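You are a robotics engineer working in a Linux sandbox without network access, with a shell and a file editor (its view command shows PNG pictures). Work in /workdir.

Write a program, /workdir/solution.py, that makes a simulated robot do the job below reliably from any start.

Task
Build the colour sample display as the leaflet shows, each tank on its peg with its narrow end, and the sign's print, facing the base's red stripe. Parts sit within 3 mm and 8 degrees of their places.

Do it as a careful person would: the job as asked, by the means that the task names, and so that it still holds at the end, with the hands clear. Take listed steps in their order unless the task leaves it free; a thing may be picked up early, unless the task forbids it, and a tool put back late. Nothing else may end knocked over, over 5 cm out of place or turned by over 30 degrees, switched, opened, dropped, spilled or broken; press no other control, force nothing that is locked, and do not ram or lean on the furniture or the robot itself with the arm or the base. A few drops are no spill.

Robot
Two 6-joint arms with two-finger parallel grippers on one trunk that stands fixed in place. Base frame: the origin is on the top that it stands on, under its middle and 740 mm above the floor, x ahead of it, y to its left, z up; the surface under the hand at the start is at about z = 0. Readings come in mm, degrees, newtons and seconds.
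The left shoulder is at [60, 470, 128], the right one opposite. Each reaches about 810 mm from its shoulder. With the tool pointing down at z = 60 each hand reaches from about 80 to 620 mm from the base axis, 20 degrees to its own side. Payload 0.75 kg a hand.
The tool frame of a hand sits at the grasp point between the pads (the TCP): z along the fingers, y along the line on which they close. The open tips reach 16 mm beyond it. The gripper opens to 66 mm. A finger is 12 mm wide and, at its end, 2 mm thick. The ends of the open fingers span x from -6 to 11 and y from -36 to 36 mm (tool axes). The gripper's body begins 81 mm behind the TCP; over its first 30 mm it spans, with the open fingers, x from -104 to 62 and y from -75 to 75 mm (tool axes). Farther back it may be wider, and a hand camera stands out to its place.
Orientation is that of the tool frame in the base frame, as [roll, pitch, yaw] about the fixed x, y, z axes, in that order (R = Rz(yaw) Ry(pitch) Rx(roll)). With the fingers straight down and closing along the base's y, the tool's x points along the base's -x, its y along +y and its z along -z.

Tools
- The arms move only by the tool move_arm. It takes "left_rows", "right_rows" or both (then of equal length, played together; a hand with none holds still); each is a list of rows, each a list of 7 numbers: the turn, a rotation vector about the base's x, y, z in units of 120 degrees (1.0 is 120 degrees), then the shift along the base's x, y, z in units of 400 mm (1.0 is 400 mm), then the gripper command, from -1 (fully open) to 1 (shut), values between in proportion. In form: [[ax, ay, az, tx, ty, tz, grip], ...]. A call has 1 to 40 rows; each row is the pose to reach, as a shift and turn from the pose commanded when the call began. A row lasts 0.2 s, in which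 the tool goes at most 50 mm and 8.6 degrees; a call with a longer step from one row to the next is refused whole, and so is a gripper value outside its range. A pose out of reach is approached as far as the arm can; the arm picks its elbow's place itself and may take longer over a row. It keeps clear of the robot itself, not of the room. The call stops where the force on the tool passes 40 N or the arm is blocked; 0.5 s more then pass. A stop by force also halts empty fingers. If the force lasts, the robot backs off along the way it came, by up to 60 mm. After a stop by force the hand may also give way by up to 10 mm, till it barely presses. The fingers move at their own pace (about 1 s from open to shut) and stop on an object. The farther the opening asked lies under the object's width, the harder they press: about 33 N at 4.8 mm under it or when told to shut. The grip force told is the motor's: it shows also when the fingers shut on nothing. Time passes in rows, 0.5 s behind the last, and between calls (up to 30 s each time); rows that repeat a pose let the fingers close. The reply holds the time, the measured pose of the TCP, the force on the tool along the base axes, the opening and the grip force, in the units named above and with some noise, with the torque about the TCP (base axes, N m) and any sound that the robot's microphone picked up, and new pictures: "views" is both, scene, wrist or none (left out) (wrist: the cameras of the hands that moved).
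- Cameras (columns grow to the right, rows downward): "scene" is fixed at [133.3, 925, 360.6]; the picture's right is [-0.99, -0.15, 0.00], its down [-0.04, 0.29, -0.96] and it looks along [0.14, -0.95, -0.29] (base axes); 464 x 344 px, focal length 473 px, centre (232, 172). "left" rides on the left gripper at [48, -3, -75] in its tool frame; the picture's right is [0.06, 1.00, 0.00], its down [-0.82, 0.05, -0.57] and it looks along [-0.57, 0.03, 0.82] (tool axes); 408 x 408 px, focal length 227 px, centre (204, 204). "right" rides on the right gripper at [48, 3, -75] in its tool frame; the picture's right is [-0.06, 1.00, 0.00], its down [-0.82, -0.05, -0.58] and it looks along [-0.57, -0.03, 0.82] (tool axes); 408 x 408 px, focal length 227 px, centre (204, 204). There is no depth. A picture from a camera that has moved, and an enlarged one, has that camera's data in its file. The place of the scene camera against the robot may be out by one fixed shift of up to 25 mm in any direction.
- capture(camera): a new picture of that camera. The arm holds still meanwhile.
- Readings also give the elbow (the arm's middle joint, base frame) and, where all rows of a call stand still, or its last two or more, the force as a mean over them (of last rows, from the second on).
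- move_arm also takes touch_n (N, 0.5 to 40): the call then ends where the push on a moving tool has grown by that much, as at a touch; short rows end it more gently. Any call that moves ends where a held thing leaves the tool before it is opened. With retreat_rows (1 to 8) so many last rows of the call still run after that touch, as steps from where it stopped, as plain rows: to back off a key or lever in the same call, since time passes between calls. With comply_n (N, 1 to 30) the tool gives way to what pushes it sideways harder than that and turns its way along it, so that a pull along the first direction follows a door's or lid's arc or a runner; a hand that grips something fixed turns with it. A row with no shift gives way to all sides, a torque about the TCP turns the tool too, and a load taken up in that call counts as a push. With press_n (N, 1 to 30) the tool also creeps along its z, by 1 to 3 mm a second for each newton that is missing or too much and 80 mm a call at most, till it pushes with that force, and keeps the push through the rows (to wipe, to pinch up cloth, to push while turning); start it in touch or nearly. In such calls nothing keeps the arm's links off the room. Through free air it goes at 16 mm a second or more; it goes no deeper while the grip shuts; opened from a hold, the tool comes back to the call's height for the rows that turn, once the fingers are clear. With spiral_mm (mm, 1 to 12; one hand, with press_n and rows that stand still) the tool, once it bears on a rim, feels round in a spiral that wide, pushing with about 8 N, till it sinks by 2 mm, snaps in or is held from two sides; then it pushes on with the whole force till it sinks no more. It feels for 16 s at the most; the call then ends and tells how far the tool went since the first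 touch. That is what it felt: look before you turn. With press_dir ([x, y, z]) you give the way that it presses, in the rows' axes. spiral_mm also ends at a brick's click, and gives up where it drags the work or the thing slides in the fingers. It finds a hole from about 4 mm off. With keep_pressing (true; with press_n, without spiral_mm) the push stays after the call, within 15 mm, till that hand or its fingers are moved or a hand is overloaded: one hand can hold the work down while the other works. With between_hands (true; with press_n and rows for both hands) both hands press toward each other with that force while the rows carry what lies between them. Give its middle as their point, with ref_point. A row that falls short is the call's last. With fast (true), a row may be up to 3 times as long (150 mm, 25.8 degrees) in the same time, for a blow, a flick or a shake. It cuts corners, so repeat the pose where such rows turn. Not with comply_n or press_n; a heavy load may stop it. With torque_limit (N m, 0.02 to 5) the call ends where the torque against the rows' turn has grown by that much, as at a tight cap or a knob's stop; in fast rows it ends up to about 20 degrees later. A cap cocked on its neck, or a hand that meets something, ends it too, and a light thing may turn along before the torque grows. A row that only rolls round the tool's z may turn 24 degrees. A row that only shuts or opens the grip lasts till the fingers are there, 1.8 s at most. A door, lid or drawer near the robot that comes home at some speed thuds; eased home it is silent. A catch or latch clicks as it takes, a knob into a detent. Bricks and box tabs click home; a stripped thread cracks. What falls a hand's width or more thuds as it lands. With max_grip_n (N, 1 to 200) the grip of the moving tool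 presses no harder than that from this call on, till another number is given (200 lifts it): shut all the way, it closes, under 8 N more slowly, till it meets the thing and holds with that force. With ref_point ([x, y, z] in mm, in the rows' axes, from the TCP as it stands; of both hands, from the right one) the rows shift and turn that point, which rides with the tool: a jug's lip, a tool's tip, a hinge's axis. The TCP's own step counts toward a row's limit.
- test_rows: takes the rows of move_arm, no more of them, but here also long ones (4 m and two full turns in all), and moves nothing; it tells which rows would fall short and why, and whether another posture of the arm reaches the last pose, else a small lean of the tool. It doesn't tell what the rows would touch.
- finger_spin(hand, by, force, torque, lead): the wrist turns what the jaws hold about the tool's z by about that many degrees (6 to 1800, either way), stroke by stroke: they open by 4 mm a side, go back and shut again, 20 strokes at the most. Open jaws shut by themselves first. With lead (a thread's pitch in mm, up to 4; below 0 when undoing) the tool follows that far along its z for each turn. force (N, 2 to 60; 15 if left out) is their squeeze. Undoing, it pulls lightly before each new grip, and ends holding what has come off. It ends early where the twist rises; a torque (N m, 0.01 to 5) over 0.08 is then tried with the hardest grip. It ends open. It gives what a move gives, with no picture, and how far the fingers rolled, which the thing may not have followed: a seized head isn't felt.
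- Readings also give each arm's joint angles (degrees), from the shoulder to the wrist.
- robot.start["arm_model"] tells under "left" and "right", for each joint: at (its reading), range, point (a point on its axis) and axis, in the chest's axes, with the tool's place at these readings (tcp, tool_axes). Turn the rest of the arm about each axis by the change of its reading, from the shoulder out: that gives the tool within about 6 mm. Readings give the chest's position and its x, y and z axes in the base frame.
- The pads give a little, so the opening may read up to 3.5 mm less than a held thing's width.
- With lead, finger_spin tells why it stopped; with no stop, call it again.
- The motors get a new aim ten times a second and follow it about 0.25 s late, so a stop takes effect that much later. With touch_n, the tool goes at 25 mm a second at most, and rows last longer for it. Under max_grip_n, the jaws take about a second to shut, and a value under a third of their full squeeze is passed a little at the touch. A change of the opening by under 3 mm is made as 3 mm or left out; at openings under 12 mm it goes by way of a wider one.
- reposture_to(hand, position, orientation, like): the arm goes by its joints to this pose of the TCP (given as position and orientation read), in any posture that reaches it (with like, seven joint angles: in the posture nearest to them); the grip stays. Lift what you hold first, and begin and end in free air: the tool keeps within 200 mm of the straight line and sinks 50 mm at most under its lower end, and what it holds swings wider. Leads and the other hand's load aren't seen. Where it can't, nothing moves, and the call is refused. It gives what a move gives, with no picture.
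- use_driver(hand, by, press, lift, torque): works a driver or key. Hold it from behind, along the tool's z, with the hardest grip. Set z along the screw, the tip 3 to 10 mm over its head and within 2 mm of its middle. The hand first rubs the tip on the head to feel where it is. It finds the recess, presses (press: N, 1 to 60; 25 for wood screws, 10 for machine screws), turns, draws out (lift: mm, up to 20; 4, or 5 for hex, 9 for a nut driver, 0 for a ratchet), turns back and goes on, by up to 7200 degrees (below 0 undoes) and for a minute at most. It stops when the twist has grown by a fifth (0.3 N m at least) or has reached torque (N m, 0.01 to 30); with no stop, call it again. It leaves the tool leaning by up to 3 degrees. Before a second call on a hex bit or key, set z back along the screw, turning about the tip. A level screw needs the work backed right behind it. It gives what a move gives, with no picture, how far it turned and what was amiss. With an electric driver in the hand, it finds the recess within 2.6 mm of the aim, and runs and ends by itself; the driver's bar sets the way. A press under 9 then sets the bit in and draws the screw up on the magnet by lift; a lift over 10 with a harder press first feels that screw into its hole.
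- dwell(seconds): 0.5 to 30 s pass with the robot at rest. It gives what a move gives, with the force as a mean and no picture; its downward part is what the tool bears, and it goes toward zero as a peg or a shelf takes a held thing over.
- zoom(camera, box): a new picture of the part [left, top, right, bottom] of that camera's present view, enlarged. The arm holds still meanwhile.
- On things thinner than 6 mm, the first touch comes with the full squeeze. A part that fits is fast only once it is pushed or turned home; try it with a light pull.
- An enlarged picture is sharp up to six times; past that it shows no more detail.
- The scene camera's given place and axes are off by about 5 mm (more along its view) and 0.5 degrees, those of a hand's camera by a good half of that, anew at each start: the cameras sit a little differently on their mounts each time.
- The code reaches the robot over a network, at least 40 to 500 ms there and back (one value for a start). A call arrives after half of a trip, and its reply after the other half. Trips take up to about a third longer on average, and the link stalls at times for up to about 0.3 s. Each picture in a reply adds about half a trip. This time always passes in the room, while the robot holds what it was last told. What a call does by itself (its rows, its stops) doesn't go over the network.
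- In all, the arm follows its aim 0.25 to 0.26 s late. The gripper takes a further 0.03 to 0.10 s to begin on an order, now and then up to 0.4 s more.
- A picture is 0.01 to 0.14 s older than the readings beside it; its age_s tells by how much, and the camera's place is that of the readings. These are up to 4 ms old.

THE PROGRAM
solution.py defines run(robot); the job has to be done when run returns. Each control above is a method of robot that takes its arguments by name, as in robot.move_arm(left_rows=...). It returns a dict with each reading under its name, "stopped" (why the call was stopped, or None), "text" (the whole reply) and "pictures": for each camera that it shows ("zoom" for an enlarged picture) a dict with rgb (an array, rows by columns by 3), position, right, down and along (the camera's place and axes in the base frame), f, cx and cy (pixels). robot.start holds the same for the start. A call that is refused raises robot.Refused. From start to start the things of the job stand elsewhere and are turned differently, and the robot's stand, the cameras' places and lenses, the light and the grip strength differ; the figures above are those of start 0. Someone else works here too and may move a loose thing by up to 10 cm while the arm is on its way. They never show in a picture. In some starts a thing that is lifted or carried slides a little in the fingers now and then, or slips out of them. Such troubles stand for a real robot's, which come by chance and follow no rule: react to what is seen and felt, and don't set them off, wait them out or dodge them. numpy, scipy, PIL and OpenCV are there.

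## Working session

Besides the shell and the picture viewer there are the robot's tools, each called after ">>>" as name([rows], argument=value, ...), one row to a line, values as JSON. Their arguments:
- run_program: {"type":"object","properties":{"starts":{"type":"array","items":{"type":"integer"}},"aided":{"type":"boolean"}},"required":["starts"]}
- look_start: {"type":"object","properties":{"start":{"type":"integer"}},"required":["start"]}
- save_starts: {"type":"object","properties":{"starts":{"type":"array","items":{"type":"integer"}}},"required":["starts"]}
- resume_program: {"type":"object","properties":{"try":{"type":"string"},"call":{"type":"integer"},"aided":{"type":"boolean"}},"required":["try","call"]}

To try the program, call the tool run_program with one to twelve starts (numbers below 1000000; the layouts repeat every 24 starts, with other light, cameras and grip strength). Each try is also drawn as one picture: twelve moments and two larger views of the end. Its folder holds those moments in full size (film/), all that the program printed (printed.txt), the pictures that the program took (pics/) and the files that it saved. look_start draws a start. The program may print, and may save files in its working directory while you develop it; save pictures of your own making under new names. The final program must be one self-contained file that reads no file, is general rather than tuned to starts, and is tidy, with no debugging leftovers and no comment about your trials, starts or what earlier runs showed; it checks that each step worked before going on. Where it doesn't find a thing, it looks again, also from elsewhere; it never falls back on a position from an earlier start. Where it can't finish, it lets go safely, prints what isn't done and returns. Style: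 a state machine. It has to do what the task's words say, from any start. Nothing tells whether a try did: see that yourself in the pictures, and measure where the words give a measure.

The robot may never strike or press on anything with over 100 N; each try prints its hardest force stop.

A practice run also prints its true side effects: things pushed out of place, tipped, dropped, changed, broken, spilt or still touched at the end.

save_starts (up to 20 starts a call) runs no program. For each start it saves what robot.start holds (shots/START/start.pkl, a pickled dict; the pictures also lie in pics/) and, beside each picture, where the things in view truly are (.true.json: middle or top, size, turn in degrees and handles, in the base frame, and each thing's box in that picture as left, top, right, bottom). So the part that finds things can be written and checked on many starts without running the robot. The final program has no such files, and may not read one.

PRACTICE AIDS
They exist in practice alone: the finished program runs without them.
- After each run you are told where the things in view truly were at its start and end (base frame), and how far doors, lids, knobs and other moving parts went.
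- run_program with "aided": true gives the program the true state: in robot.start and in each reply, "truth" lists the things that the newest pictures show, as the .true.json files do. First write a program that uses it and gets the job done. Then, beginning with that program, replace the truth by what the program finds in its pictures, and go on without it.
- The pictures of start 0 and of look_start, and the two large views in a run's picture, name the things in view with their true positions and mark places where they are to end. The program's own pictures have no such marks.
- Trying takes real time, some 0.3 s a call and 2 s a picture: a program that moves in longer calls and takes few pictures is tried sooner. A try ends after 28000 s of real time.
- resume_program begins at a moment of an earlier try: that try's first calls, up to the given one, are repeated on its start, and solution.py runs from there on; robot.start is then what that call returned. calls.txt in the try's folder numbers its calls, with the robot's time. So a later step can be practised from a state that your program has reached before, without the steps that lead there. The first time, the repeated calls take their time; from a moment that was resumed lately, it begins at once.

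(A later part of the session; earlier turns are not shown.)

View /workdir/tmp/o.png

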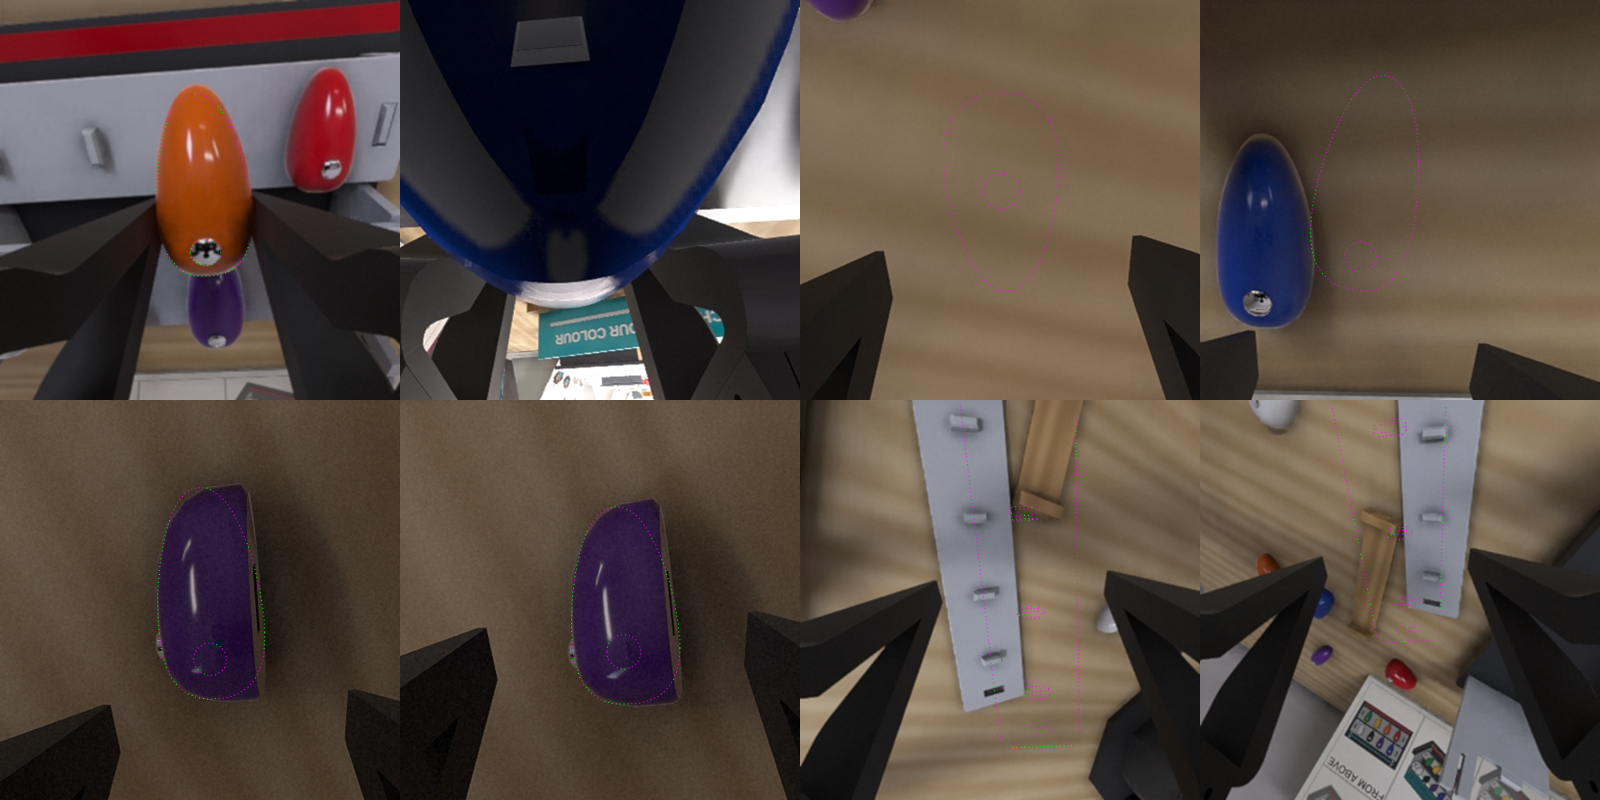

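```bash
cd /workdir; wc -l src/*.py; cat src/a_geom.py src/b_shapes.py
```

```text
   109 src/a_geom.py
   211 src/b_shapes.py
   263 src/c_fit.py
   299 src/d_arm.py
   153 src/e_find.py
   182 src/f_cell.py
    57 src/g_calibrate.py
   249 src/h_scout.py
   190 src/i_plan.py
   206 src/j_hands.py
   135 src/k_builder.py
  2054 total
"""Builds the colour sample display with two soft arms and their hand cameras.

The arms first calibrate themselves on the base. Every part is then found by its colour, measured by fitting its
outline, picked, measured again against its seat, crept into place and checked. Builder holds the state machine.
"""
import collections
import itertools

import cv2
import numpy as np
from scipy.linalg import block_diag
from scipy.optimize import least_squares
from scipy.spatial import ConvexHull
from scipy.spatial.transform import Rotation

cv2.setNumThreads(1)

# ----------------------------------------------------------------------------------------------
# Rigid motions. A pose is a 4x4 matrix, lengths are in mm, angles in degrees.
# ----------------------------------------------------------------------------------------------
X, Y, Z = np.eye(3)
RAD = np.pi / 180


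def turn_about(axis, angle):
    angle = np.asarray(angle) * RAD
    i, j = (axis + 1) % 3, (axis + 2) % 3
    R = np.zeros(angle.shape + (3, 3))
    R[..., axis, axis] = 1
    R[..., i, i] = R[..., j, j] = np.cos(angle)
    R[..., j, i] = np.sin(angle)
    R[..., i, j] = -R[..., j, i]
    return R


def rx(angle):
    return turn_about(0, angle)


def ry(angle):
    return turn_about(1, angle)


def rz(angle):
    return turn_about(2, angle)


def pose(p=(0, 0, 0), R=np.eye(3)):
    T = np.zeros(np.broadcast_shapes(np.shape(p)[:-1], R.shape[:-2]) + (4, 4))
    T[..., :3, :3], T[..., :3, 3], T[..., 3, 3] = R, p, 1
    return T


def inv(T):
    return np.linalg.inv(T)


def apply(T, points):
    shift = T[:3, 3] if T.ndim == 2 else T[:, None, :3, 3]
    return np.asarray(points, float) @ np.swapaxes(T[..., :3, :3], -1, -2) + shift


def nudge(T, x):
    """T turned by x[:3] about its own origin and shifted by x[3:], both in the outer axes."""
    return pose(T[:3, 3] + x[3:], Rotation.from_rotvec(x[:3], degrees=True).as_matrix() @ T[:3, :3])


def difference(A, B):
    """The x for which nudge(B, x) is A."""
    turn = Rotation.from_matrix(A[..., :3, :3] @ np.swapaxes(B[..., :3, :3], -1, -2)).as_rotvec(degrees=True)
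    return np.concatenate([turn, A[..., :3, 3] - B[..., :3, 3]], -1)


def shifted(T, shift):
    return pose(shift) @ T


def norm(v):
    return float(np.linalg.norm(v))


def unit(v):
    return v / (np.linalg.norm(v, axis=-1, keepdims=True) + 1e-12)


def yaw_of(T):
    return np.degrees(np.arctan2(T[1, 0] - T[0, 1], T[0, 0] + T[1, 1]))


def tilt_of(T):
    return np.degrees(np.arccos(np.clip(T[2, 2], -1, 1)))


def play(T, turn, shift, frame=None):
    """Spread of the pose T: rows of turns and shifts about the axes and origin of frame (else the outer axes)."""
    frame = pose(T[:3, 3]) if frame is None else frame
    axes = frame[:3, :3].T
    turns = axes * np.broadcast_to(turn, 3)[:, None]
    shifts = axes * np.broadcast_to(shift, 3)[:, None]
    return np.block([[turns, np.cross(turns * RAD, T[:3, 3] - frame[:3, 3])], [np.zeros((3, 3)), shifts]])


def grid(*axes):
    return np.array(list(itertools.product(*axes)), float)


def upright(yaw, lean=0.0, roll=0.0):
    """Tool axes with the fingers down and the camera looking towards yaw; lean tips the fingers that way."""
    return rz(yaw) @ ry(-lean) @ rx(roll) @ np.diag([-1.0, 1, -1])


# ----------------------------------------------------------------------------------------------
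# The shapes of the things. All parts stand square to the base when built: the stripe is at -y.
# ----------------------------------------------------------------------------------------------
def ring(corners):
    corners = np.asarray(corners, float)
    return list(zip(corners, np.roll(corners, -1, 0)))


def rectangle(x, y, z, half_x, half_y):
    return np.array([(x + i * half_x, y + j * half_y, z) for i, j in ((-1, -1), (1, -1), (1, 1), (-1, 1))], float)


def rounded(z, half_x, half_y, radius):
    """The straight pieces of a rectangle with rounded corners."""
    return ([((radius - half_x, s * half_y, z), (half_x - radius, s * half_y, z)) for s in (-1, 1)]
            + [((s * half_x, radius - half_y, z), (s * half_x, half_y - radius, z)) for s in (-1, 1)])


def prism(near, far):
    return ring(near) + ring(far) + list(zip(near, far))


def stud(x, y, z, half_y, height):
    """Edges and corners of a tab or peg with a chamfered end."""
    foot, neck = rectangle(x, y, z, 3, half_y), rectangle(x, y, z + height - 2 * np.sign(height), 3, half_y)
    end = rectangle(x, y, z + height, 1.6, half_y - 1.4)
    return ring(end) + ring(neck) + list(zip(foot, neck)), np.vstack([foot, neck, end])


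class Shape:
    """Straight edges to look for, and convex solids (given by their corners) that hide and block."""

    def __init__(self, edges, solids):
        self.edges, self.solids = np.array(edges, float).reshape(-1, 2, 3), solids
        self.corners = np.vstack(solids)
        self.box = grid(*zip(self.corners.min(0), self.corners.max(0)))
        self.middle = self.box.mean(0)
        hulls = [ConvexHull(solid) for solid in solids]
        faces = [np.unique(hull.equations.round(4), axis=0) for hull in hulls]
        self.planes = np.array([face[np.arange(max(map(len, faces))) % len(face)] for face in faces])
        skin = np.vstack([np.linspace(a, b, int(norm(b - a) / 9) + 2) for hull in hulls
                          for triangle in hull.points[hull.simplices] for a, b in ring(triangle)])
        skin = np.vstack([self.corners, skin])
        self.skin = skin[np.unique(np.floor(skin / 6), axis=0, return_index=True)[1]]
        runs = self.edges[:, 1] - self.edges[:, 0]
        pieces = np.clip(np.linalg.norm(runs, axis=1) * 3, 6, 500).astype(int)
        self.owner = np.repeat(np.arange(len(runs)), pieces)
        self.first = np.cumsum(pieces) - pieces
        share = (np.arange(pieces.sum()) - self.first[self.owner] + 0.5) / pieces[self.owner]
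        self.points = self.edges[self.owner, 0] + share[:, None] * runs[self.owner]
        self.steps = (runs / pieces[:, None])[self.owner]

    def edge_points(self, view, T, spacing):
        """Points along the edges, about spacing pixels apart and off the corners, with their tangents."""
        lengths = np.linalg.norm(view.project(apply(T, self.points + self.steps / 2))
                                 - view.project(apply(T, self.points - self.steps / 2)), axis=1)
        lengths = np.clip(lengths, 1e-6, 50)
        run = np.cumsum(lengths)
        run -= (run - lengths)[self.first][self.owner]
        total = np.add.reduceat(lengths, self.first)[self.owner]
        centred = (run - total / 2) / spacing
        keep = np.floor(centred) > np.floor(centred - lengths / spacing)
        keep &= abs(run - lengths / 2 - total / 2) < total / 2 - 2.5
        return self.points[keep], unit(self.steps[keep])

    def distances(self, points):
        """No more than the distance of each point from the shape; negative inside."""
        heights = points @ self.planes[:, :, :3].reshape(-1, 3).T + self.planes[:, :, 3].ravel()
        return heights.reshape((len(points),) + self.planes.shape[:2]).max(2).min(1)


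class Tank(Shape):
    """A smooth egg with a flat bottom: its edges are its silhouette and the rim of the filler cap."""

    def __init__(self):
        angle = (np.arange(64) + 0.5) * np.pi / 32
        c, s = np.cos(angle), np.sin(angle)
        wide = c > 0
        x = 14.75 * np.sign(s) * abs(s) ** np.where(wide, 0.8, 0.93)
        y = np.where(wide, 17.5, -34.5) * abs(c) ** np.where(wide, 0.8, 1.25)
        rings = [np.c_[0.96 * x, 0.977 * (8.5 + y), 0 * x]]
        for rise in (0, 0.25, 0.45, 0.65, 0.85, 1.05, 1.25, 1.42):
            k = np.cos(rise)
            rings.append(np.c_[x * k ** 0.64, 11.3 - 2.8 * k + y * k ** np.where(wide, 0.74, 0.63),
                               np.full(64, 6.65 + 19.6 * np.sin(rise))])
        self.surface = np.vstack(rings)
        self.cap = np.c_[4.15 * c, 9.8 + 4.15 * s, np.full(64, 27)][::2]
        super().__init__([], [np.array(rings)[[0, 2, 5, 7]][:, [0, 7, 16, 25, 31, 38, 47, 56]].reshape(-1, 3)])

    def edge_points(self, view, T, spacing):
        points, tangents = [], []
        facing = unit(view.eye - T[:3, 3]) @ T[:3, 2] > 0.4
        for cloud in [self.surface] + [self.cap] * bool(facing):
            uv = np.clip(view.project(apply(T, cloud)), -2000, 2000)
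            a = cv2.convexHull(uv.astype(np.float32), returnPoints=False)[:, 0]
            b = np.roll(a, -1)
            lengths = np.linalg.norm(uv[b] - uv[a], axis=1) + 1e-9
            ends = np.cumsum(lengths)
            marks = np.arange(0, ends[-1], spacing)
            i = np.searchsorted(ends, marks)
            points.append(cloud[b[i]] + ((ends[i] - marks) / lengths[i])[:, None] * (cloud[a[i]] - cloud[b[i]]))
            tangents.append(unit(cloud[b[i]] - cloud[a[i]]))
        return np.vstack(points), np.vstack(tangents)


class Group(Shape):
    """Several bodies, given as (shape, pose), taken as one."""

    def __init__(self, members):
        self.members = members
        super().__init__([], [apply(T, solid) for shape, T in members for solid in shape.solids])

    def edge_points(self, view, T, spacing):
        pieces = [(P, *shape.edge_points(view, T @ P, spacing)) for shape, P in self.members]
        return (np.vstack([apply(P, points) for P, points, _ in pieces]),
                np.vstack([tangents @ P[:3, :3].T for P, _, tangents in pieces]))


def base_shape(open_slots):
    edges = rounded(0, 140, 88, 6) + rounded(-20, 140, 88, 6) + ring(rectangle(0, -78.6, 0.5, 128.7, 5.7))
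    for x in open_slots:
        edges += ring(rectangle(x, 8, 0, 3.6, 40.6))
    return Shape(edges, [grid((-140, 140), (-88, 88), (-20, 0))])


def panel_shape():
    profile = np.array([(0, 39, 0), (0, 73, 0), (0, 73, 104), (0, 64, 104), (0, 63.1, 102.5), (0, 63.1, 76),
                        (0, 58.9, 76), (0, 58.9, 102.5), (0, 58, 104), (0, 49, 104), (0, 49, 68), (0, -13, 68),
                        (0, -13, 30), (0, -73, 30), (0, -73, 0), (0, -41, 0)])
    edges = [(a + x * X, b + x * X) for a, b in zip(profile, profile[1:]) for x in (-3, 3)]
    edges += [(corner - 3 * X, corner + 3 * X) for corner in profile]
    solids = [grid((-3, 3), ys, (0, top)) for ys, top in
              (((-73, 73), 30), ((-13, 73), 68), ((49, 73), 76), ((49, 58.9), 104), ((63.1, 73), 104))]
    for tab in ((-45, 30, 9, 8), (19, 68, 9, 8), (-1, 0, 40, -13)):
        more, solid = stud(0, *tab)
        edges, solids = edges + more, solids + [solid]
    return Shape(edges, solids)


def shelf_shape():
    edges, solids = rounded(0, 127, 28, 3) + rounded(-6, 127, 28, 3), [grid((-127, 127), (-28, 28), (-6, 0))]
    for x in (-114, 114):
        edges += ring(rectangle(x, 0, 0, 3.6, 9.6))
    for x in PEGS:
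        more, solid = stud(x, 0, 0, 8, 8.4)
        edges, solids = edges + more + ring(solid[:4]), solids + [solid]
    return Shape(edges, solids)


def sign_shape():
    bar = [(-105, -1.7, 29.6), (105, -1.7, 29.6), (105, -1.7, 34), (-105, -1.7, 34)]
    return Shape(prism(rectangle(0, 0, 0, 125, 1.5), rectangle(0, 0, 72, 125, 1.5)) + ring(bar),
                 [grid((-125, 125), (-1.5, 1.5), (0, 72))])


def leaflet_shape():
    sheet = np.array([(-210, 0, 3), (210, 0, 3), (210, 183, 264), (-210, 183, 264)])
    return Shape(ring(sheet), [np.vstack([sheet, sheet + (0, 3, -2), rectangle(0, 190, 0, 210, 3)])])


def solid_shape(*solids):
    return Shape([], list(solids))


# The leaflet's rows of tanks, from left to right for someone who faces the stripe.
UPPER_ROW, LOWER_ROW = ('blue', 'purple', 'black', 'white'), ('red', 'orange', 'yellow', 'green')
PEGS, SLOTS = (-81, -27, 27, 81), (-114, 114)
BASE, PANEL, SHELF, SIGN, TANK = base_shape(SLOTS), panel_shape(), shelf_shape(), sign_shape(), Tank()
LEAFLET = leaflet_shape()
RACK = Shape(ring(rectangle(0, 0, 0, 62, 137)), [grid((-62, 62), (-137, 137), (-18, 0))])
BASE_TOP, RACK_TOP = 20.0, 18.0
IN_RACK = pose((0, 9, 0)), pose((-45, 9, 0)), pose((45, 0, -14), rz(90))

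# The room: the corners of the table at their farthest, and what stands on it besides the job.
TABLE = np.array([(-60, -700), (800, 520)])
OCTAGON = np.array([(np.cos(angle), np.sin(angle), 0) for angle in (np.arange(8) + 0.5) * np.pi / 4])
FIXTURES = solid_shape(grid((-150, 55), (-55, 55), (0, 800)), grid((600, 900), (260, 900), (0, 320)),
                       *(np.vstack([radius * OCTAGON + (60, y, z) for z in (0, top)])
                         for y in (-470, 470) for radius, top in ((112, 22), (66, 100))))

# The hand, in tool axes. A finger's y counts from its gripping face.
PAD, TIP = np.array([4.0, 0, 11]), 15.5
FINGER = np.array([(x, y, z) for z, xs, ys in ((TIP, (-1.5, 9.5), (0, 2)), (0, (-7.5, 12.5), (0, 8)),
                                               (-20, (-16, 17.5), (1.5, 18)), (-40, (-23, 25), (3, 26)),
                                               (-55, (-28, 30.5), (4, 28.5)), (-75, (-21, 21), (4, 28.5)))
                   for x in xs for y in ys])
HAND_BOXES = (((-20, 20), (-78, 78), (-107, -75)), ((20, 60), (-12, 12), (-92, -71)),
              ((-118, -36), (-25, 25), (-145, -95)), ((-38, 32), (-32, 32), (-235, -107)))
FOREARM_BOX, UPPER_ARM_BOX = ((-35, 35), (-38, 38), (0, 300)), ((-30, 85), (-45, 45), (-128, 330))


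def fingers_at(opening, corners=FINGER):
    return [(corners + opening / 2 * Y) * (1, side, 1) for side in (-1, 1)]


def packed(box):
    """Spheres (x, y, z, radius) that fill a box."""
    radius = 0.6 * min(high - low for low, high in box)
    axes = [np.linspace(low + 0.7 * radius, high - 0.7 * radius, int((high - low) / radius - 0.4) + 1)
            if high - low > 2 * radius else [(low + high) / 2] for low, high in box]
    return grid(*axes, [radius])


FINGER_SKIN = np.vstack([np.linspace(FINGER[k], FINGER[k + 4], 4, endpoint=False) for k in range(20)])
HAND_SPHERES = np.vstack([packed(box) for box in HAND_BOXES])
HAND_BODY = solid_shape(*(grid(*box) for box in HAND_BOXES))
ONE_FINGER = solid_shape(FINGER)
LINKS = [(solid_shape(grid(*box)), packed(box)) for box in (UPPER_ARM_BOX, FOREARM_BOX)]
ELBOW_SPHERES = LINKS[0][1][LINKS[0][1][:, 2] > 150]
```

```bash
cd /workdir; cat src/c_fit.py src/d_arm.py
```

```text
# ----------------------------------------------------------------------------------------------
# Pictures, and fitting a known shape to their edges
# ----------------------------------------------------------------------------------------------
BINS = 8


def sample(image, uv):
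    uv = uv.astype(np.float32)
    return cv2.remap(image, uv[..., 0], uv[..., 1], cv2.INTER_CUBIC, borderMode=cv2.BORDER_REPLICATE)


class Camera:
    """An arm's camera at the joint vector q: its pose T, and as blind what the robot itself hides."""

    def __init__(self, arm, q, picture=None):
        picture = picture or arm.robot.start['pictures'][arm.name]
        self.arm, self.q, self.f = arm, q, picture['f']
        self.stance = arm.opening, arm.other.q, arm.other.opening
        self.centre = np.array([picture['cx'], picture['cy']]) - 0.5
        self.size = np.array(picture['rgb'].shape[1::-1])
        self.follow_calibration()

    def follow_calibration(self):
        self.T = self.arm.camera_at(self.q)
        self.blind = cv2.dilate(self.mask(self.arm.covers(self.q, *self.stance)), np.ones((5, 5), np.uint8))

    @property
    def eye(self):
        return self.T[:3, 3]

    def project(self, points):
        local = (np.asarray(points, float) - self.eye) @ self.T[:3, :3]
        return local[..., :2] / np.maximum(local[..., 2:], 1e-2) * self.f + self.centre

    def mask(self, solids):
        """The pixels that these convex solids, given by their corners, take up."""
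        mask = np.zeros(self.size[::-1], np.uint8)
        for corners in solids:
            depth = (corners - self.eye) @ self.T[:3, 2] - 4
            front, behind = corners[depth > 0], corners[depth <= 0]
            if len(front):
                share = depth[depth > 0, None] / (depth[depth > 0, None] - depth[depth <= 0])
                cuts = front[:, None] + share[..., None] * (behind - front[:, None])
                uv = np.clip(self.project(np.vstack([front, cuts.reshape(-1, 3)])), -30000, 30000)
                cv2.fillConvexPoly(mask, cv2.convexHull(np.round(uv).astype(np.int32)), 1)
        return mask

    def jacobian(self, points, origin):
        """How the pixels of points move when their body is nudged about origin: (n, 2, 6)."""
        local = (points - self.eye) @ self.T[:3, :3]
        axes, depth = self.T[:3, :3].T, local[:, 2, None, None]
        shift = self.f / depth * (axes[:2] - local[:, :2, None] / depth * axes[2])
        return np.concatenate([np.cross((points - origin)[:, None], shift) * RAD, shift], 2)

    def rays(self, uv):
        xy = (np.asarray(uv, float) - self.centre) / self.f
        return np.concatenate([xy, np.ones(xy.shape[:-1] + (1,))], -1) @ self.T[:3, :3].T

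    def on_plane(self, uv, height):
        rays = self.rays(uv)
        return self.eye + rays * ((height - self.eye[2]) / np.minimum(rays[..., 2:], -1e-3))

    def sees(self, points, margin=4):
        uv = self.project(points)
        inside = ((uv >= margin) & (uv <= self.size - 1 - margin)).all(-1)
        u, v = np.moveaxis(np.where(inside[..., None], uv, 0).round().astype(int), -1, 0)
        return inside & (self.blind[v, u] == 0) & ((points - self.eye) @ self.T[:3, 2] > 10)


class View(Camera):
    """A camera with the picture that it has just taken."""

    def __init__(self, arm, picture):
        super().__init__(arm, arm.q, picture)
        self.rgb = picture['rgb']
        self.image = cv2.GaussianBlur(16 * np.sqrt(self.rgb.astype(np.float32) + 6), (0, 0), 0.8)
        gx, gy = (cv2.Sobel(self.image, cv2.CV_32F, *d) / 8 for d in ((1, 0), (0, 1)))
        strongest = (gx ** 2 + gy ** 2).argmax(2)[..., None]
        self.gx, self.gy = (np.take_along_axis(g, strongest, 2)[..., 0] for g in (gx, gy))
        self.noise = max(0.35, float(np.percentile(np.hypot(self.gx, self.gy), 35)))
        self.distances = self.hues = self.shade = None

    def edge_distances(self):
        """Per direction of its normal, the distance to the nearest edge: (weak/strong, BINS, rows, cols)."""
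        if self.distances is None:
            direction = np.arctan2(self.gy, self.gx) / np.pi * BINS
            gx, gy = (self.gx * 64).astype(np.int16), (self.gy * 64).astype(np.int16)
            self.distances = np.empty((2, BINS) + self.blind.shape, np.uint8)
            for level, limit in enumerate((1.0 + 2 * self.noise, 4.5 + 2 * self.noise)):
                edges = (cv2.Canny(gx, gy, 48 * limit, 64 * limit, L2gradient=True) > 0) & (self.blind == 0)
                for k in range(BINS):
                    mine = edges & (abs((direction - k + BINS / 2) % BINS - BINS / 2) < 0.9)
                    distance = cv2.distanceTransform((~mine).astype(np.uint8), cv2.DIST_L2, 5)
                    self.distances[level, k] = np.minimum(distance * 4, 255)
        return self.distances

    def edges_across(self, uv, normals, reach):
        """Along each normal: where the likeliest edge within reach lies, and how clear it is (0..1)."""
        steps = np.arange(-reach - 1, reach + 1.01, 0.5)
        along = normals[:, None] * steps[:, None] + uv[:, None]
        side = normals[:, None, ::-1] * [-2, 2]
        profile = sum(sample(self.image, along + k * side) for k in (-1, 0, 1)) / 3
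        slope = np.linalg.norm(profile[:, 2:] - profile[:, :-2], axis=2)
        middle, steps = slope[:, 1:-1], steps[2:-2]
        peaks = (middle >= slope[:, 2:]) & (middle > slope[:, :-2])
        best = (peaks * np.sqrt(middle) * np.exp(-(steps / (0.75 * reach)) ** 2)).argmax(1)
        rows = np.arange(len(uv))
        a, b, c = (slope[rows, best + k] for k in range(3))
        offset = steps[best] + np.clip(0.25 * (a - c) / (a - 2 * b + c - 1e-9), -0.25, 0.25)
        floor = 0.8 + 2 * self.noise
        return offset, peaks[rows, best] * np.clip((b - floor) / (1.5 * floor), 0, 1)


def unhidden(points, eye, bodies):
    """Which points can be seen from eye past the solids of the bodies, given as (shape, pose)."""
    clear = np.ones(len(points), bool)
    for shape, T in bodies:
        back = inv(T)
        local, origin = apply(back, points), apply(back, eye)
        ways = unit(local - origin)
        aside = np.linalg.norm(np.cross(ways, shape.middle - origin), axis=1)
        close = np.flatnonzero(clear & (aside < norm(shape.box[0] - shape.middle)))
        local = local[close]
        near = local @ shape.planes[:, :, :3].reshape(-1, 3).T + shape.planes[:, :, 3].ravel() + 0.1
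        near = near.reshape((len(local),) + shape.planes.shape[:2])
        far = shape.planes[:, :, :3] @ origin + shape.planes[:, :, 3] + 0.1
        crossing = near / (near - far + 1e-12)
        enter = np.where(near > far, crossing, 0).max(2, initial=0)
        leave = np.where(near < far, crossing, 1).min(2, initial=1)
        clear[close] = ~(enter < leave).any(1)
    return clear


def outline(view, shape, T, others, spacing):
    """The shape's edge points that the view should show, in the shape's frame, with their normals there."""
    points, tangents = shape.edge_points(view, T, spacing)
    world = apply(T, points)
    keep = np.flatnonzero(view.sees(world))
    keep = keep[unhidden(world[keep], view.eye, [(shape, T), *others])]
    along = view.project(world[keep] + 0.01 * tangents[keep] @ T[:3, :3].T) - view.project(world[keep])
    return points[keep], unit(along[:, ::-1] * [-1, 1])


class Fit:
    """A fitted pose T, its covariance, and the share of the expected edge points that were found."""

    def __init__(self, T, covariance, agreement):
        self.T, self.covariance, self.found = T, covariance, float(agreement.sum())
        self.quality = self.found / (len(agreement) + 4)
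        self.score = 2 * self.found - len(agreement)


def edge_misses(view, shape, T, others, reach, origin):
    """For each point of the outline: how a nudge about origin moves it, how far off its edge lies, and how clearly."""
    points, normals = outline(view, shape, T, others, 4)
    if not len(points):
        return np.zeros((0, 6)), np.zeros(0), np.zeros(0)
    world = apply(T, points)
    return (np.einsum('ni,nij->nj', normals, view.jacobian(world, origin)),
            *view.edges_across(view.project(world), normals, reach))


def robust_step(misses, information, away, reach):
    """One Gauss-Newton step that disregards stray edges, its Hessian, and how well each point then agrees."""
    J, offset, weight = map(np.concatenate, zip(*misses))
    step = np.zeros(len(away))
    for scale in np.geomspace(reach, reach / 4, 5):
        robust = weight / (1 + ((offset - J @ step) / scale) ** 2) ** 2
        hessian = (J.T * robust) @ J + information
        step = np.linalg.solve(hessian, J.T @ (robust * offset) - information @ away)
    return step, hessian, np.sqrt(weight) * np.exp(-((offset - J @ step) / 1.3) ** 4)


def information_of(spread):
    return np.linalg.inv(spread.T @ spread + 1e-6 * np.eye(6))


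def refine(views, shape, T, prior, spread, others=(), reaches=(5, 3, 2, 2)):
    """Draws the outline onto the edges next to it, tied loosely to the prior pose."""
    for reach in reaches:
        misses = [edge_misses(view, shape, T, others, reach, T[:3, 3]) for view in views]
        step, hessian, agreement = robust_step(misses, information_of(spread), difference(T, prior), reach)
        T = nudge(T, step)
    return Fit(T, np.linalg.inv(hessian), agreement)


def relate(views, shape, T, prior, spread, support, others, slack):
    """Refines the shape's pose against a support (shape, pose); each camera's pose may give by the slack."""
    informations = [information_of(spread)] + [information_of(slack)] * len(views)
    for reach in (2, 2):
        misses, anchors = [], []
        for k, view in enumerate(views):
            J, *seen = edge_misses(view, shape, T, [support, *others], reach, T[:3, 3])
            misses.append((np.kron(np.eye(len(informations))[[0, k + 1]].sum(0), J), *seen))
            J, *seen = edge_misses(view, *support, [(shape, T), *others], reach, T[:3, 3])
            anchors.append((np.kron(np.eye(len(informations))[k + 1], J), *seen))
        away = [difference(T, prior)] + [difference(view.arm.camera_at(view.q) @ inv(view.T) @ T, T) for view in views]
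        step, hessian, agreement = robust_step(misses + anchors, block_diag(*informations), np.ravel(away), reach)
        for view, shift in zip(views, step[6:].reshape(-1, 6)):
            view.T = T @ inv(nudge(T, shift)) @ view.T
        T = nudge(T, step[:6])
    return Fit(T, np.linalg.inv(hessian)[:6, :6], agreement[:sum(len(J) for J, _, _ in misses)])


def search(views, shape, T, spread, others, rng):
    """A few well-separated poses within the spread at which the outline meets edges of its direction."""
    probes = []
    for view in views:
        points, normals = outline(view, shape, T, others, 4)
        pick = rng.permutation(len(points))[:300 // len(views)]
        if len(pick):
            world = apply(T, points[pick])
            direction = np.round(np.arctan2(normals[pick, 1], normals[pick, 0]) / np.pi * BINS).astype(int) % BINS
            probes.append((view, view.project(world), view.jacobian(world, T[:3, 3]) @ spread.T, direction))
    if not probes:
        return [T]
    motion = np.concatenate([probe[2] for probe in probes]).reshape(-1, len(spread))
    metric = motion.T @ motion / len(motion) * 2
    gains, modes = np.linalg.eigh(metric)
    gains = np.sqrt(np.maximum(gains, 1e-9))

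    def score(z, blur):
        closeness = np.exp(-0.5 * (np.arange(256) / 4 / blur) ** 2).astype(np.float32)
        total = 0
        for view, uv, J, direction in probes:
            moved = (z @ J.reshape(-1, len(spread)).T).reshape(len(z), -1, 2) + uv + 0.5
            u, v = (np.clip(moved[..., k], 0, view.size[k] - 1).astype(int) for k in range(2))
            total = total + closeness[view.edge_distances()[:, direction, v, u]].sum((0, 2))
        return total / len(motion) - 0.006 * (z ** 2).sum(1)

    def leaders(z, blur, count):
        z, chosen = z[np.argsort(-score(z, blur))], []
        while len(z) and len(chosen) < count:
            chosen.append(z[0])
            gap = z - z[0]
            z = z[((gap @ metric) * gap).sum(1) > (1.2 * blur) ** 2]
        return np.array(chosen)

    blur = np.clip(gains[-1] / 2.5, 1.5, 12)
    z = leaders(np.vstack([np.zeros(len(spread)), 1.2 * rng.standard_normal((1500, len(spread)))]), blur, 12)
    for blur in np.geomspace(blur, 1.2, 6):
        jitter = rng.standard_normal((len(z), 70, len(spread))) * np.minimum(0.55 * blur / gains, 0.5)
        z = leaders(np.vstack([z, (z[:, None] + jitter @ modes.T).reshape(-1, len(spread))]), blur, 10)
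    values = score(z, blur)
    return [nudge(T, x) for x in z[values > values[0] - 0.12][:4] @ spread]


def locate(views, shape, T, spread, others=(), enough=0.8):
    """The best fit of the shape within the spread round T."""
    def merit(fit):
        away = difference(fit.T, T)
        return fit.quality - 0.002 * away @ information_of(spread) @ away

    best = refine(views, shape, T, T, spread, others)
    rng = np.random.default_rng(0)
    for centre, width in ((T, 1.0), (None, 0.5)):
        if best.quality >= enough:
            break
        for start in search(views, shape, best.T if centre is None else centre, spread * width, others, rng):
            best = max(best, refine(views, shape, start, T, spread, others, (4, 2, 2)), key=merit)
    return best


# ----------------------------------------------------------------------------------------------
# The arms: kinematics, calibration, and moving soft joints precisely
# ----------------------------------------------------------------------------------------------
UPPER_ARM, FOREARM, HAND = np.array([59.55, 0, 300]), 300.0, 199.8
LOW, HIGH = np.array([-60, -42, 21, -100, 14, -171]), np.array([115, 72, 164, 100, 122, 171])
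PARKED = np.array([14.0, -22, 100, 0, 102, 0])
SAG = np.array([0, 0.16, 0.10, 0.6, 0.2, 0.1])
TRAIL = np.array([0.31, 0.6, 0.45, 0.15, 0.16, 0.4])
FRICTION = np.array([0.25, 0.42, 0.35, 0.06, 0.1, 0.2])
ERROR_SPREAD = np.r_[[0.35] * 3, [2.5] * 3, 1.2, 0.6, 0.6, 3.5, 2, 2, 0.06, 0.2, 0.3, 0.3, [3.5] * 3]
UNCALIBRATED_SLOP, MAX_OPENING = 25.0, 66.0
ROW_SHIFT, ROW_TURN, MAX_ROWS = 38.0, 8.0, 40


class Setback(Exception):
    """A step could not be made or did not work."""


def camera_pose(picture):
    u, _, vt = np.linalg.svd(np.array([picture['right'], picture['down'], picture['along']], float).T)
    return pose(picture['position'], u @ vt)


def line(A, B, step=12.0):
    """Poses from A (left out) to B along a straight line."""
    x = difference(B, A)
    count = int(max(norm(x[3:]) / step, norm(x[:3]) / 5)) + 1
    return np.array([nudge(A, x * (k + 1) / count) for k in range(count)])


class Arm:
    """One arm. Joint vectors q are as the motors read them; poses are true ones, after calibration."""

    def __init__(self, robot, name):
        self.robot, self.name = robot, name
        self.side = 1 if name == 'right' else -1
        self.shoulder = np.array(robot.start['arm_model'][name]['point'][1]) + robot.start['chest position']
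        self.errors, self.slop = np.zeros(len(ERROR_SPREAD)), UNCALIBRATED_SLOP
        self.read(robot.start)
        picture = robot.start['pictures'][name]
        self.nominal_mount = inv(self.forward(self.q)) @ camera_pose(picture)
        self.f, self.pixels = picture['f'], len(picture['rgb'])
        self.aim, self.grip = self.resting_aim(self.q), -1.0
        self.other = self.wood = self.part = self.grasp = self.width = self.way_out = None

    # Kinematics. These take one pose or joint vector, or an array of them.
    def frames(self, q):
        """The frames of the upper arm, the forearm and the tool."""
        q = np.asarray(q).T
        upper = pose(self.shoulder, rz(self.side * q[0]) @ ry(q[1]))
        fore = upper @ pose(UPPER_ARM, ry(q[2]))
        wrist = fore @ pose(FOREARM * Z, rz(self.side * q[3]) @ ry(q[4]) @ rz(self.side * q[5]))
        return upper, fore, wrist @ pose(HAND * Z)

    def forward(self, q):
        return self.frames(q)[2]

    def inverse(self, T):
        x, y, z = (T[..., :3, 3] - HAND * T[..., :3, 2] - self.shoulder).T
        upper, bend = norm(UPPER_ARM), np.arctan2(UPPER_ARM[0], UPPER_ARM[2])
        cosine = (x ** 2 + y ** 2 + z ** 2 - upper ** 2 - FOREARM ** 2) / (2 * upper * FOREARM)
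        elbow, waist = np.arccos(np.clip(cosine, -1, 1)), np.arctan2(y, x)
        lift = np.arctan2(np.hypot(x, y), z) - np.arctan2(FOREARM * np.sin(elbow), upper + FOREARM * np.cos(elbow))
        M = ry(-(lift + elbow) / RAD) @ rz(-waist / RAD) @ T[..., :3, :3]
        return np.degrees([self.side * waist, lift - bend, elbow + bend,
                           self.side * np.arctan2(M[..., 1, 2], M[..., 0, 2]), np.arccos(np.clip(M[..., 2, 2], -1, 1)),
                           self.side * np.arctan2(M[..., 2, 1], -M[..., 2, 0])]).T

    def loads(self, q):
        """Roughly the torque of the arm's own weight on each joint, in N m."""
        upper, fore, tool = self.frames(q)
        elbow, wrist = fore[..., :3, 3], tool[..., :3, 3] - HAND * tool[..., :3, 2]
        outward = np.cross(upper[..., :3, 1], Z)
        twist = 0.9 * np.cross(Z, tool[..., :3, :3] @ [-10, 0, 100])
        about_elbow = (1.35 * (wrist - elbow) * outward + twist * upper[..., :3, 1]).sum(-1)
        about_shoulder = about_elbow + 2.28 * ((elbow - self.shoulder) * outward).sum(-1)
        axes = self.side * fore[..., :3, 2], unit(np.cross(fore[..., :3, 2], tool[..., :3, 2]))
        return 9.81e-3 * np.array([0 * about_elbow, about_shoulder, about_elbow,
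                                   *((twist * axis).sum(-1) for axis in axes), 0 * about_elbow]).T

    def resting_aim(self, q):
        return q - SAG * self.loads(q)

    def true_joints(self, q, errors=None):
        """The errors: the camera's mount (6), the joints' offsets (6), their flex under load (4), a shift (3)."""
        errors = self.errors if errors is None else errors
        return q + errors[6:12] + np.r_[0, errors[12:16], 0] * (self.loads(q) - [0, 8, 4, 0, 0, 0])

    def true_frames(self, q, errors=None):
        errors = self.errors if errors is None else errors
        return [pose(errors[16:]) @ T for T in self.frames(self.true_joints(q, errors))]

    def tool_at(self, q):
        return self.true_frames(q)[2]

    def camera_at(self, q, errors=None):
        errors = self.errors if errors is None else errors
        return self.true_frames(q, errors)[2] @ nudge(self.nominal_mount, errors[:6])

    def joints_for(self, T):
        q = self.inverse(pose(-self.errors[16:]) @ T)
        return 2 * q - self.true_joints(q)

    def room(self, T):
        """How many degrees the tightest joint has to spare at this pose; negative if out of reach."""
        q = self.inverse(pose(-self.errors[16:]) @ T) - self.errors[6:12]
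        return np.minimum(q - LOW, HIGH - q).min(-1)

    @property
    def tool(self):
        return self.tool_at(self.q)

    @property
    def mount(self):
        return nudge(self.nominal_mount, self.errors[:6])

    def box_round(self, points):
        """The square of the camera's picture that holds the points, or None if that is nearly all of it."""
        local = apply(inv(self.camera_at(self.q)), points)
        uv = np.clip(local[:, :2] / np.maximum(local[:, 2:], 1) * self.f + self.pixels / 2, 0, self.pixels)
        half = int(max(np.ptp(uv, axis=0).max() / 2 + 8, self.pixels / 12))
        u, v = np.clip((uv.min(0) + uv.max(0)) / 2, half, self.pixels - half).astype(int).tolist()
        return [u - half, v - half, u + half, v + half] if half < 0.45 * self.pixels else None

    # The room that the arm takes up
    def bodies(self, q=None, opening=None):
        """Its links as (shape, pose), the fingers first."""
        *links, tool = self.true_frames(self.q if q is None else q)
        return hand_bodies(tool, self.opening if opening is None else opening) + [
            (shape, T) for (shape, _), T in zip(LINKS, links)]

    def covers(self, q, opening, other_q, other_opening):
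        """The solids of the robot that may be in this arm's picture."""
        bodies = self.bodies(q, opening)
        return [apply(T, solid) for shape, T in bodies[:2] + bodies[3:] + self.other.bodies(other_q, other_opening)
                for solid in shape.solids]

    def spheres(self, qs, opening, load=None):
        """For each joint vector, spheres (x, y, z, radius) over the arm and the points that its hand carries."""
        upper, fore, tool = self.true_frames(qs)
        sets = [(tool, hand_spheres(opening, load) + (0, 0, 0, self.slop)), (fore, LINKS[1][1]), (upper, ELBOW_SPHERES)]
        return np.concatenate([placed(T, spheres) for T, spheres in sets], 1)

    def own_gaps(self, qs, opening, load=None):
        """For each joint vector, the room between the hand with its load and the upper arm."""
        upper, _, tool = self.frames(qs)
        return gaps(placed(inv(upper) @ tool, hand_spheres(opening, load)), [(LINKS[0][0], np.eye(4))])

    # Moving
    def read(self, reply):
        R = Rotation.from_euler('xyz', reply[self.name + '_orientation'], degrees=True).as_matrix()
        self.q = self.inverse(pose(reply[self.name + '_position'], R))
        self.opening = reply[self.name + '_opening']

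    def send(self, aims, **options):
        """One call through these joint aims."""
        steps = difference(self.forward(aims), self.forward(self.aim)) / ([120] * 3 + [400] * 3)
        rows = [[*map(float, step), self.grip] for step in steps]
        try:
            reply = self.robot.move_arm(**{self.name + '_rows': rows}, **options)
        except self.robot.Refused as refusal:
            raise Setback(str(refusal))
        self.aim = aims[-1]
        trouble = reply['stopped'] or next((reply[key] for key in reply if 'out of reach' in key), None)
        for arm in (self, self.other):
            arm.read(reply)
            if trouble:
                arm.aim = arm.resting_aim(arm.q)
        if trouble:
            raise Setback(trouble)

    def rows_through(self, aims, speed):
        """Aims along the same way, one row apart at this speed, easing in and out."""
        fine = np.vstack([np.linspace(a, b, int(abs(b - a).max() / 4) + 1, endpoint=False)
                          for a, b in zip(aims, aims[1:])] + [aims[-1:]])
        poses = self.forward(fine)
        steps = difference(poses[1:], poses[:-1])
        cost = np.maximum(np.linalg.norm(steps[:, :3], axis=1) / ROW_TURN,
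                          np.linalg.norm(steps[:, 3:], axis=1) / (ROW_SHIFT * speed))
        run = np.r_[0, np.cumsum(cost + 1e-6)]
        ends = np.cumsum(np.r_[0.5, np.ones(int(run[-1] + 0.15)), 0.35])
        return np.array([np.interp(ends / ends[-1] * run[-1], run, joint) for joint in fine.T]).T

    def follow(self, targets, speed=1.0):
        """Moves through joint targets in free air, allowing for sag and friction."""
        way = np.vstack([self.q, targets])
        heading = np.clip(np.diff(way, axis=0) / 0.3, -1, 1)
        rows = self.rows_through(np.vstack([self.aim, self.resting_aim(way[1:]) + TRAIL * heading]), speed)
        for first in range(0, len(rows), MAX_ROWS):
            self.send(rows[first:first + MAX_ROWS])
        rest = self.resting_aim(self.q)
        sliding = (abs(heading[-1]) == 1) & (abs(self.q - way[0]) > 1)
        self.aim = np.where(sliding, (self.aim + rest + TRAIL * heading[-1]) / 2, self.aim)
        self.aim = np.clip(self.aim, rest - 1.3 * TRAIL, rest + 1.3 * TRAIL)

    def go(self, T, speed=1.0):
        """Moves the tool along a straight line."""
        way = line(self.tool, T)
        if self.room(way).min() < -3:
            raise Setback('out of reach')
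        self.follow(self.joints_for(way), speed)

    def creep(self, T, keys, touching=False):
        """One small step that brings the key points (tool axes) to where T has them, sparing joints a reversal."""
        def measure(P):
            points = apply(P, keys) * (1, 1, 0.5) / np.sqrt(len(keys))
            return np.r_[points.ravel(), 0.8 / RAD * P[:3, :3].ravel()]

        now = measure(self.tool)
        J = np.array([(measure(P) - now) / 0.01 for P in self.tool_at(self.q + 0.01 * np.eye(6))]).T
        slack, free = self.aim - self.resting_aim(self.q), np.ones(6, bool)
        for _ in range(3):
            step = np.linalg.solve(J.T @ J * np.outer(free, free) + 0.1 * np.eye(6), free * (J.T @ (measure(T) - now)))
            free &= (step * slack >= 0) | (abs(step) * np.linalg.norm(J, axis=0) > 0.4)
        step = step * free * min(1, 5 / (abs(step).max() + 1e-9))
        step += np.sign(step) * np.maximum(FRICTION - slack * np.sign(step), 0)
        self.send(self.rows_through(np.array([self.aim, self.aim + step]), 0.25))
        if not touching:
            rest = self.resting_aim(self.q)
            self.aim = np.clip(self.aim, rest - 1.5 * FRICTION, rest + 1.5 * FRICTION)

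    def misses(self, T, keys, up):
        """How far the key points are aside from where T has them, as vectors, and how far above."""
        errors = apply(self.tool, keys) - apply(T, keys)
        return errors - np.outer(errors @ up, up), (errors @ up).mean()

    def settle(self, T, keys, up, tolerance):
        """Creeps down onto T, against the direction up. Returns how far off the key points end."""
        for steps_left in range(12, -1, -1):
            aside, above = self.misses(T, keys, up)
            aside = np.linalg.norm(aside, axis=1).max()
            if not steps_left or aside < tolerance * (1 + 0.4 * (steps_left < 5)) and -2 < above < 1.2:
                return max(aside, abs(above))
            height = max(above - max(2, 0.5 * above), 0 if aside < 1.5 * tolerance else 1.5)
            self.creep(shifted(T, height * up), keys)

    def press(self, T, keys):
        """Creeps down to T until something stops the hand, giving way to what guides it from the side."""
        first, stalls = self.misses(T, keys, Z)[1], 0
        for _ in range(24):
            aside, above = self.misses(T, keys, Z)
            if above < -1.5 or stalls == (2 if above < 2 else 4):
                break
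            inside = first - above > 5
            given = inside * aside.mean(0) / max(norm(aside.mean(0)), 1)
            self.creep(shifted(T, given + max(above - (4 if inside else 2.2), -2.5) * Z), keys, touching=True)
            stalls = stalls + 1 if above - self.misses(T, keys, Z)[1] < 0.5 else 0

    def relax(self):
        """Takes the push off whatever the hand bears on."""
        rest = self.resting_aim(self.q)
        self.send(self.rows_through(np.array([self.aim, np.clip(self.aim, rest - FRICTION, rest + FRICTION)]), 0.25))

    def set_opening(self, opening):
        grip = float(np.clip(1 - 2 * opening / MAX_OPENING, -1, 1))
        if grip != self.grip:
            self.grip = grip
            self.send(self.aim[None])

    def grips(self, width):
        """Whether the shut fingers have something of that width between them."""
        return self.grip == 1 and abs(self.opening + 1 - width) < min(0.47 * width, 3.5)


def hand_bodies(tool, opening):
    mirror = np.diag([1.0, -1, 1])
    return [(ONE_FINGER, tool @ pose(side * opening / 2 * Y, R)) for side, R in ((-1, mirror), (1, np.eye(3)))] + [
        (HAND_BODY, tool)]


def hand_spheres(opening, load=None):
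    points = np.vstack(fingers_at(opening, FINGER_SKIN) + ([] if load is None else [load]))
    return np.vstack([HAND_SPHERES, np.c_[points, np.zeros(len(points))]])


def placed(poses, spheres):
    radii = np.broadcast_to(spheres[:, 3:], (len(poses), len(spheres), 1))
    return np.concatenate([apply(poses, spheres[:, :3]), radii], 2)


def gaps(spheres, bodies, most=30.0):
    """For each set of spheres, the least distance to the bodies, up to most."""
    flat = spheres.reshape(-1, 4)
    least = np.full(len(flat), most)
    low, high = (flat[:, :3] + side * (flat[:, 3:] + most) for side in (-1, 1))
    low, high = np.ascontiguousarray(low.T), np.ascontiguousarray(high.T)
    for shape, T in bodies:
        box = apply(T, shape.box)
        near = np.flatnonzero(((low < box.max(0)[:, None]) & (high > box.min(0)[:, None])).all(0))
        if len(near):
            distances = shape.distances(apply(inv(T), flat[near, :3])) - flat[near, 3]
            least[near] = np.minimum(least[near], distances)
    return least.reshape(spheres.shape[:2]).min(1)


def heights(spheres):
    return (spheres[..., 2] - spheres[..., 3]).min(1)
```

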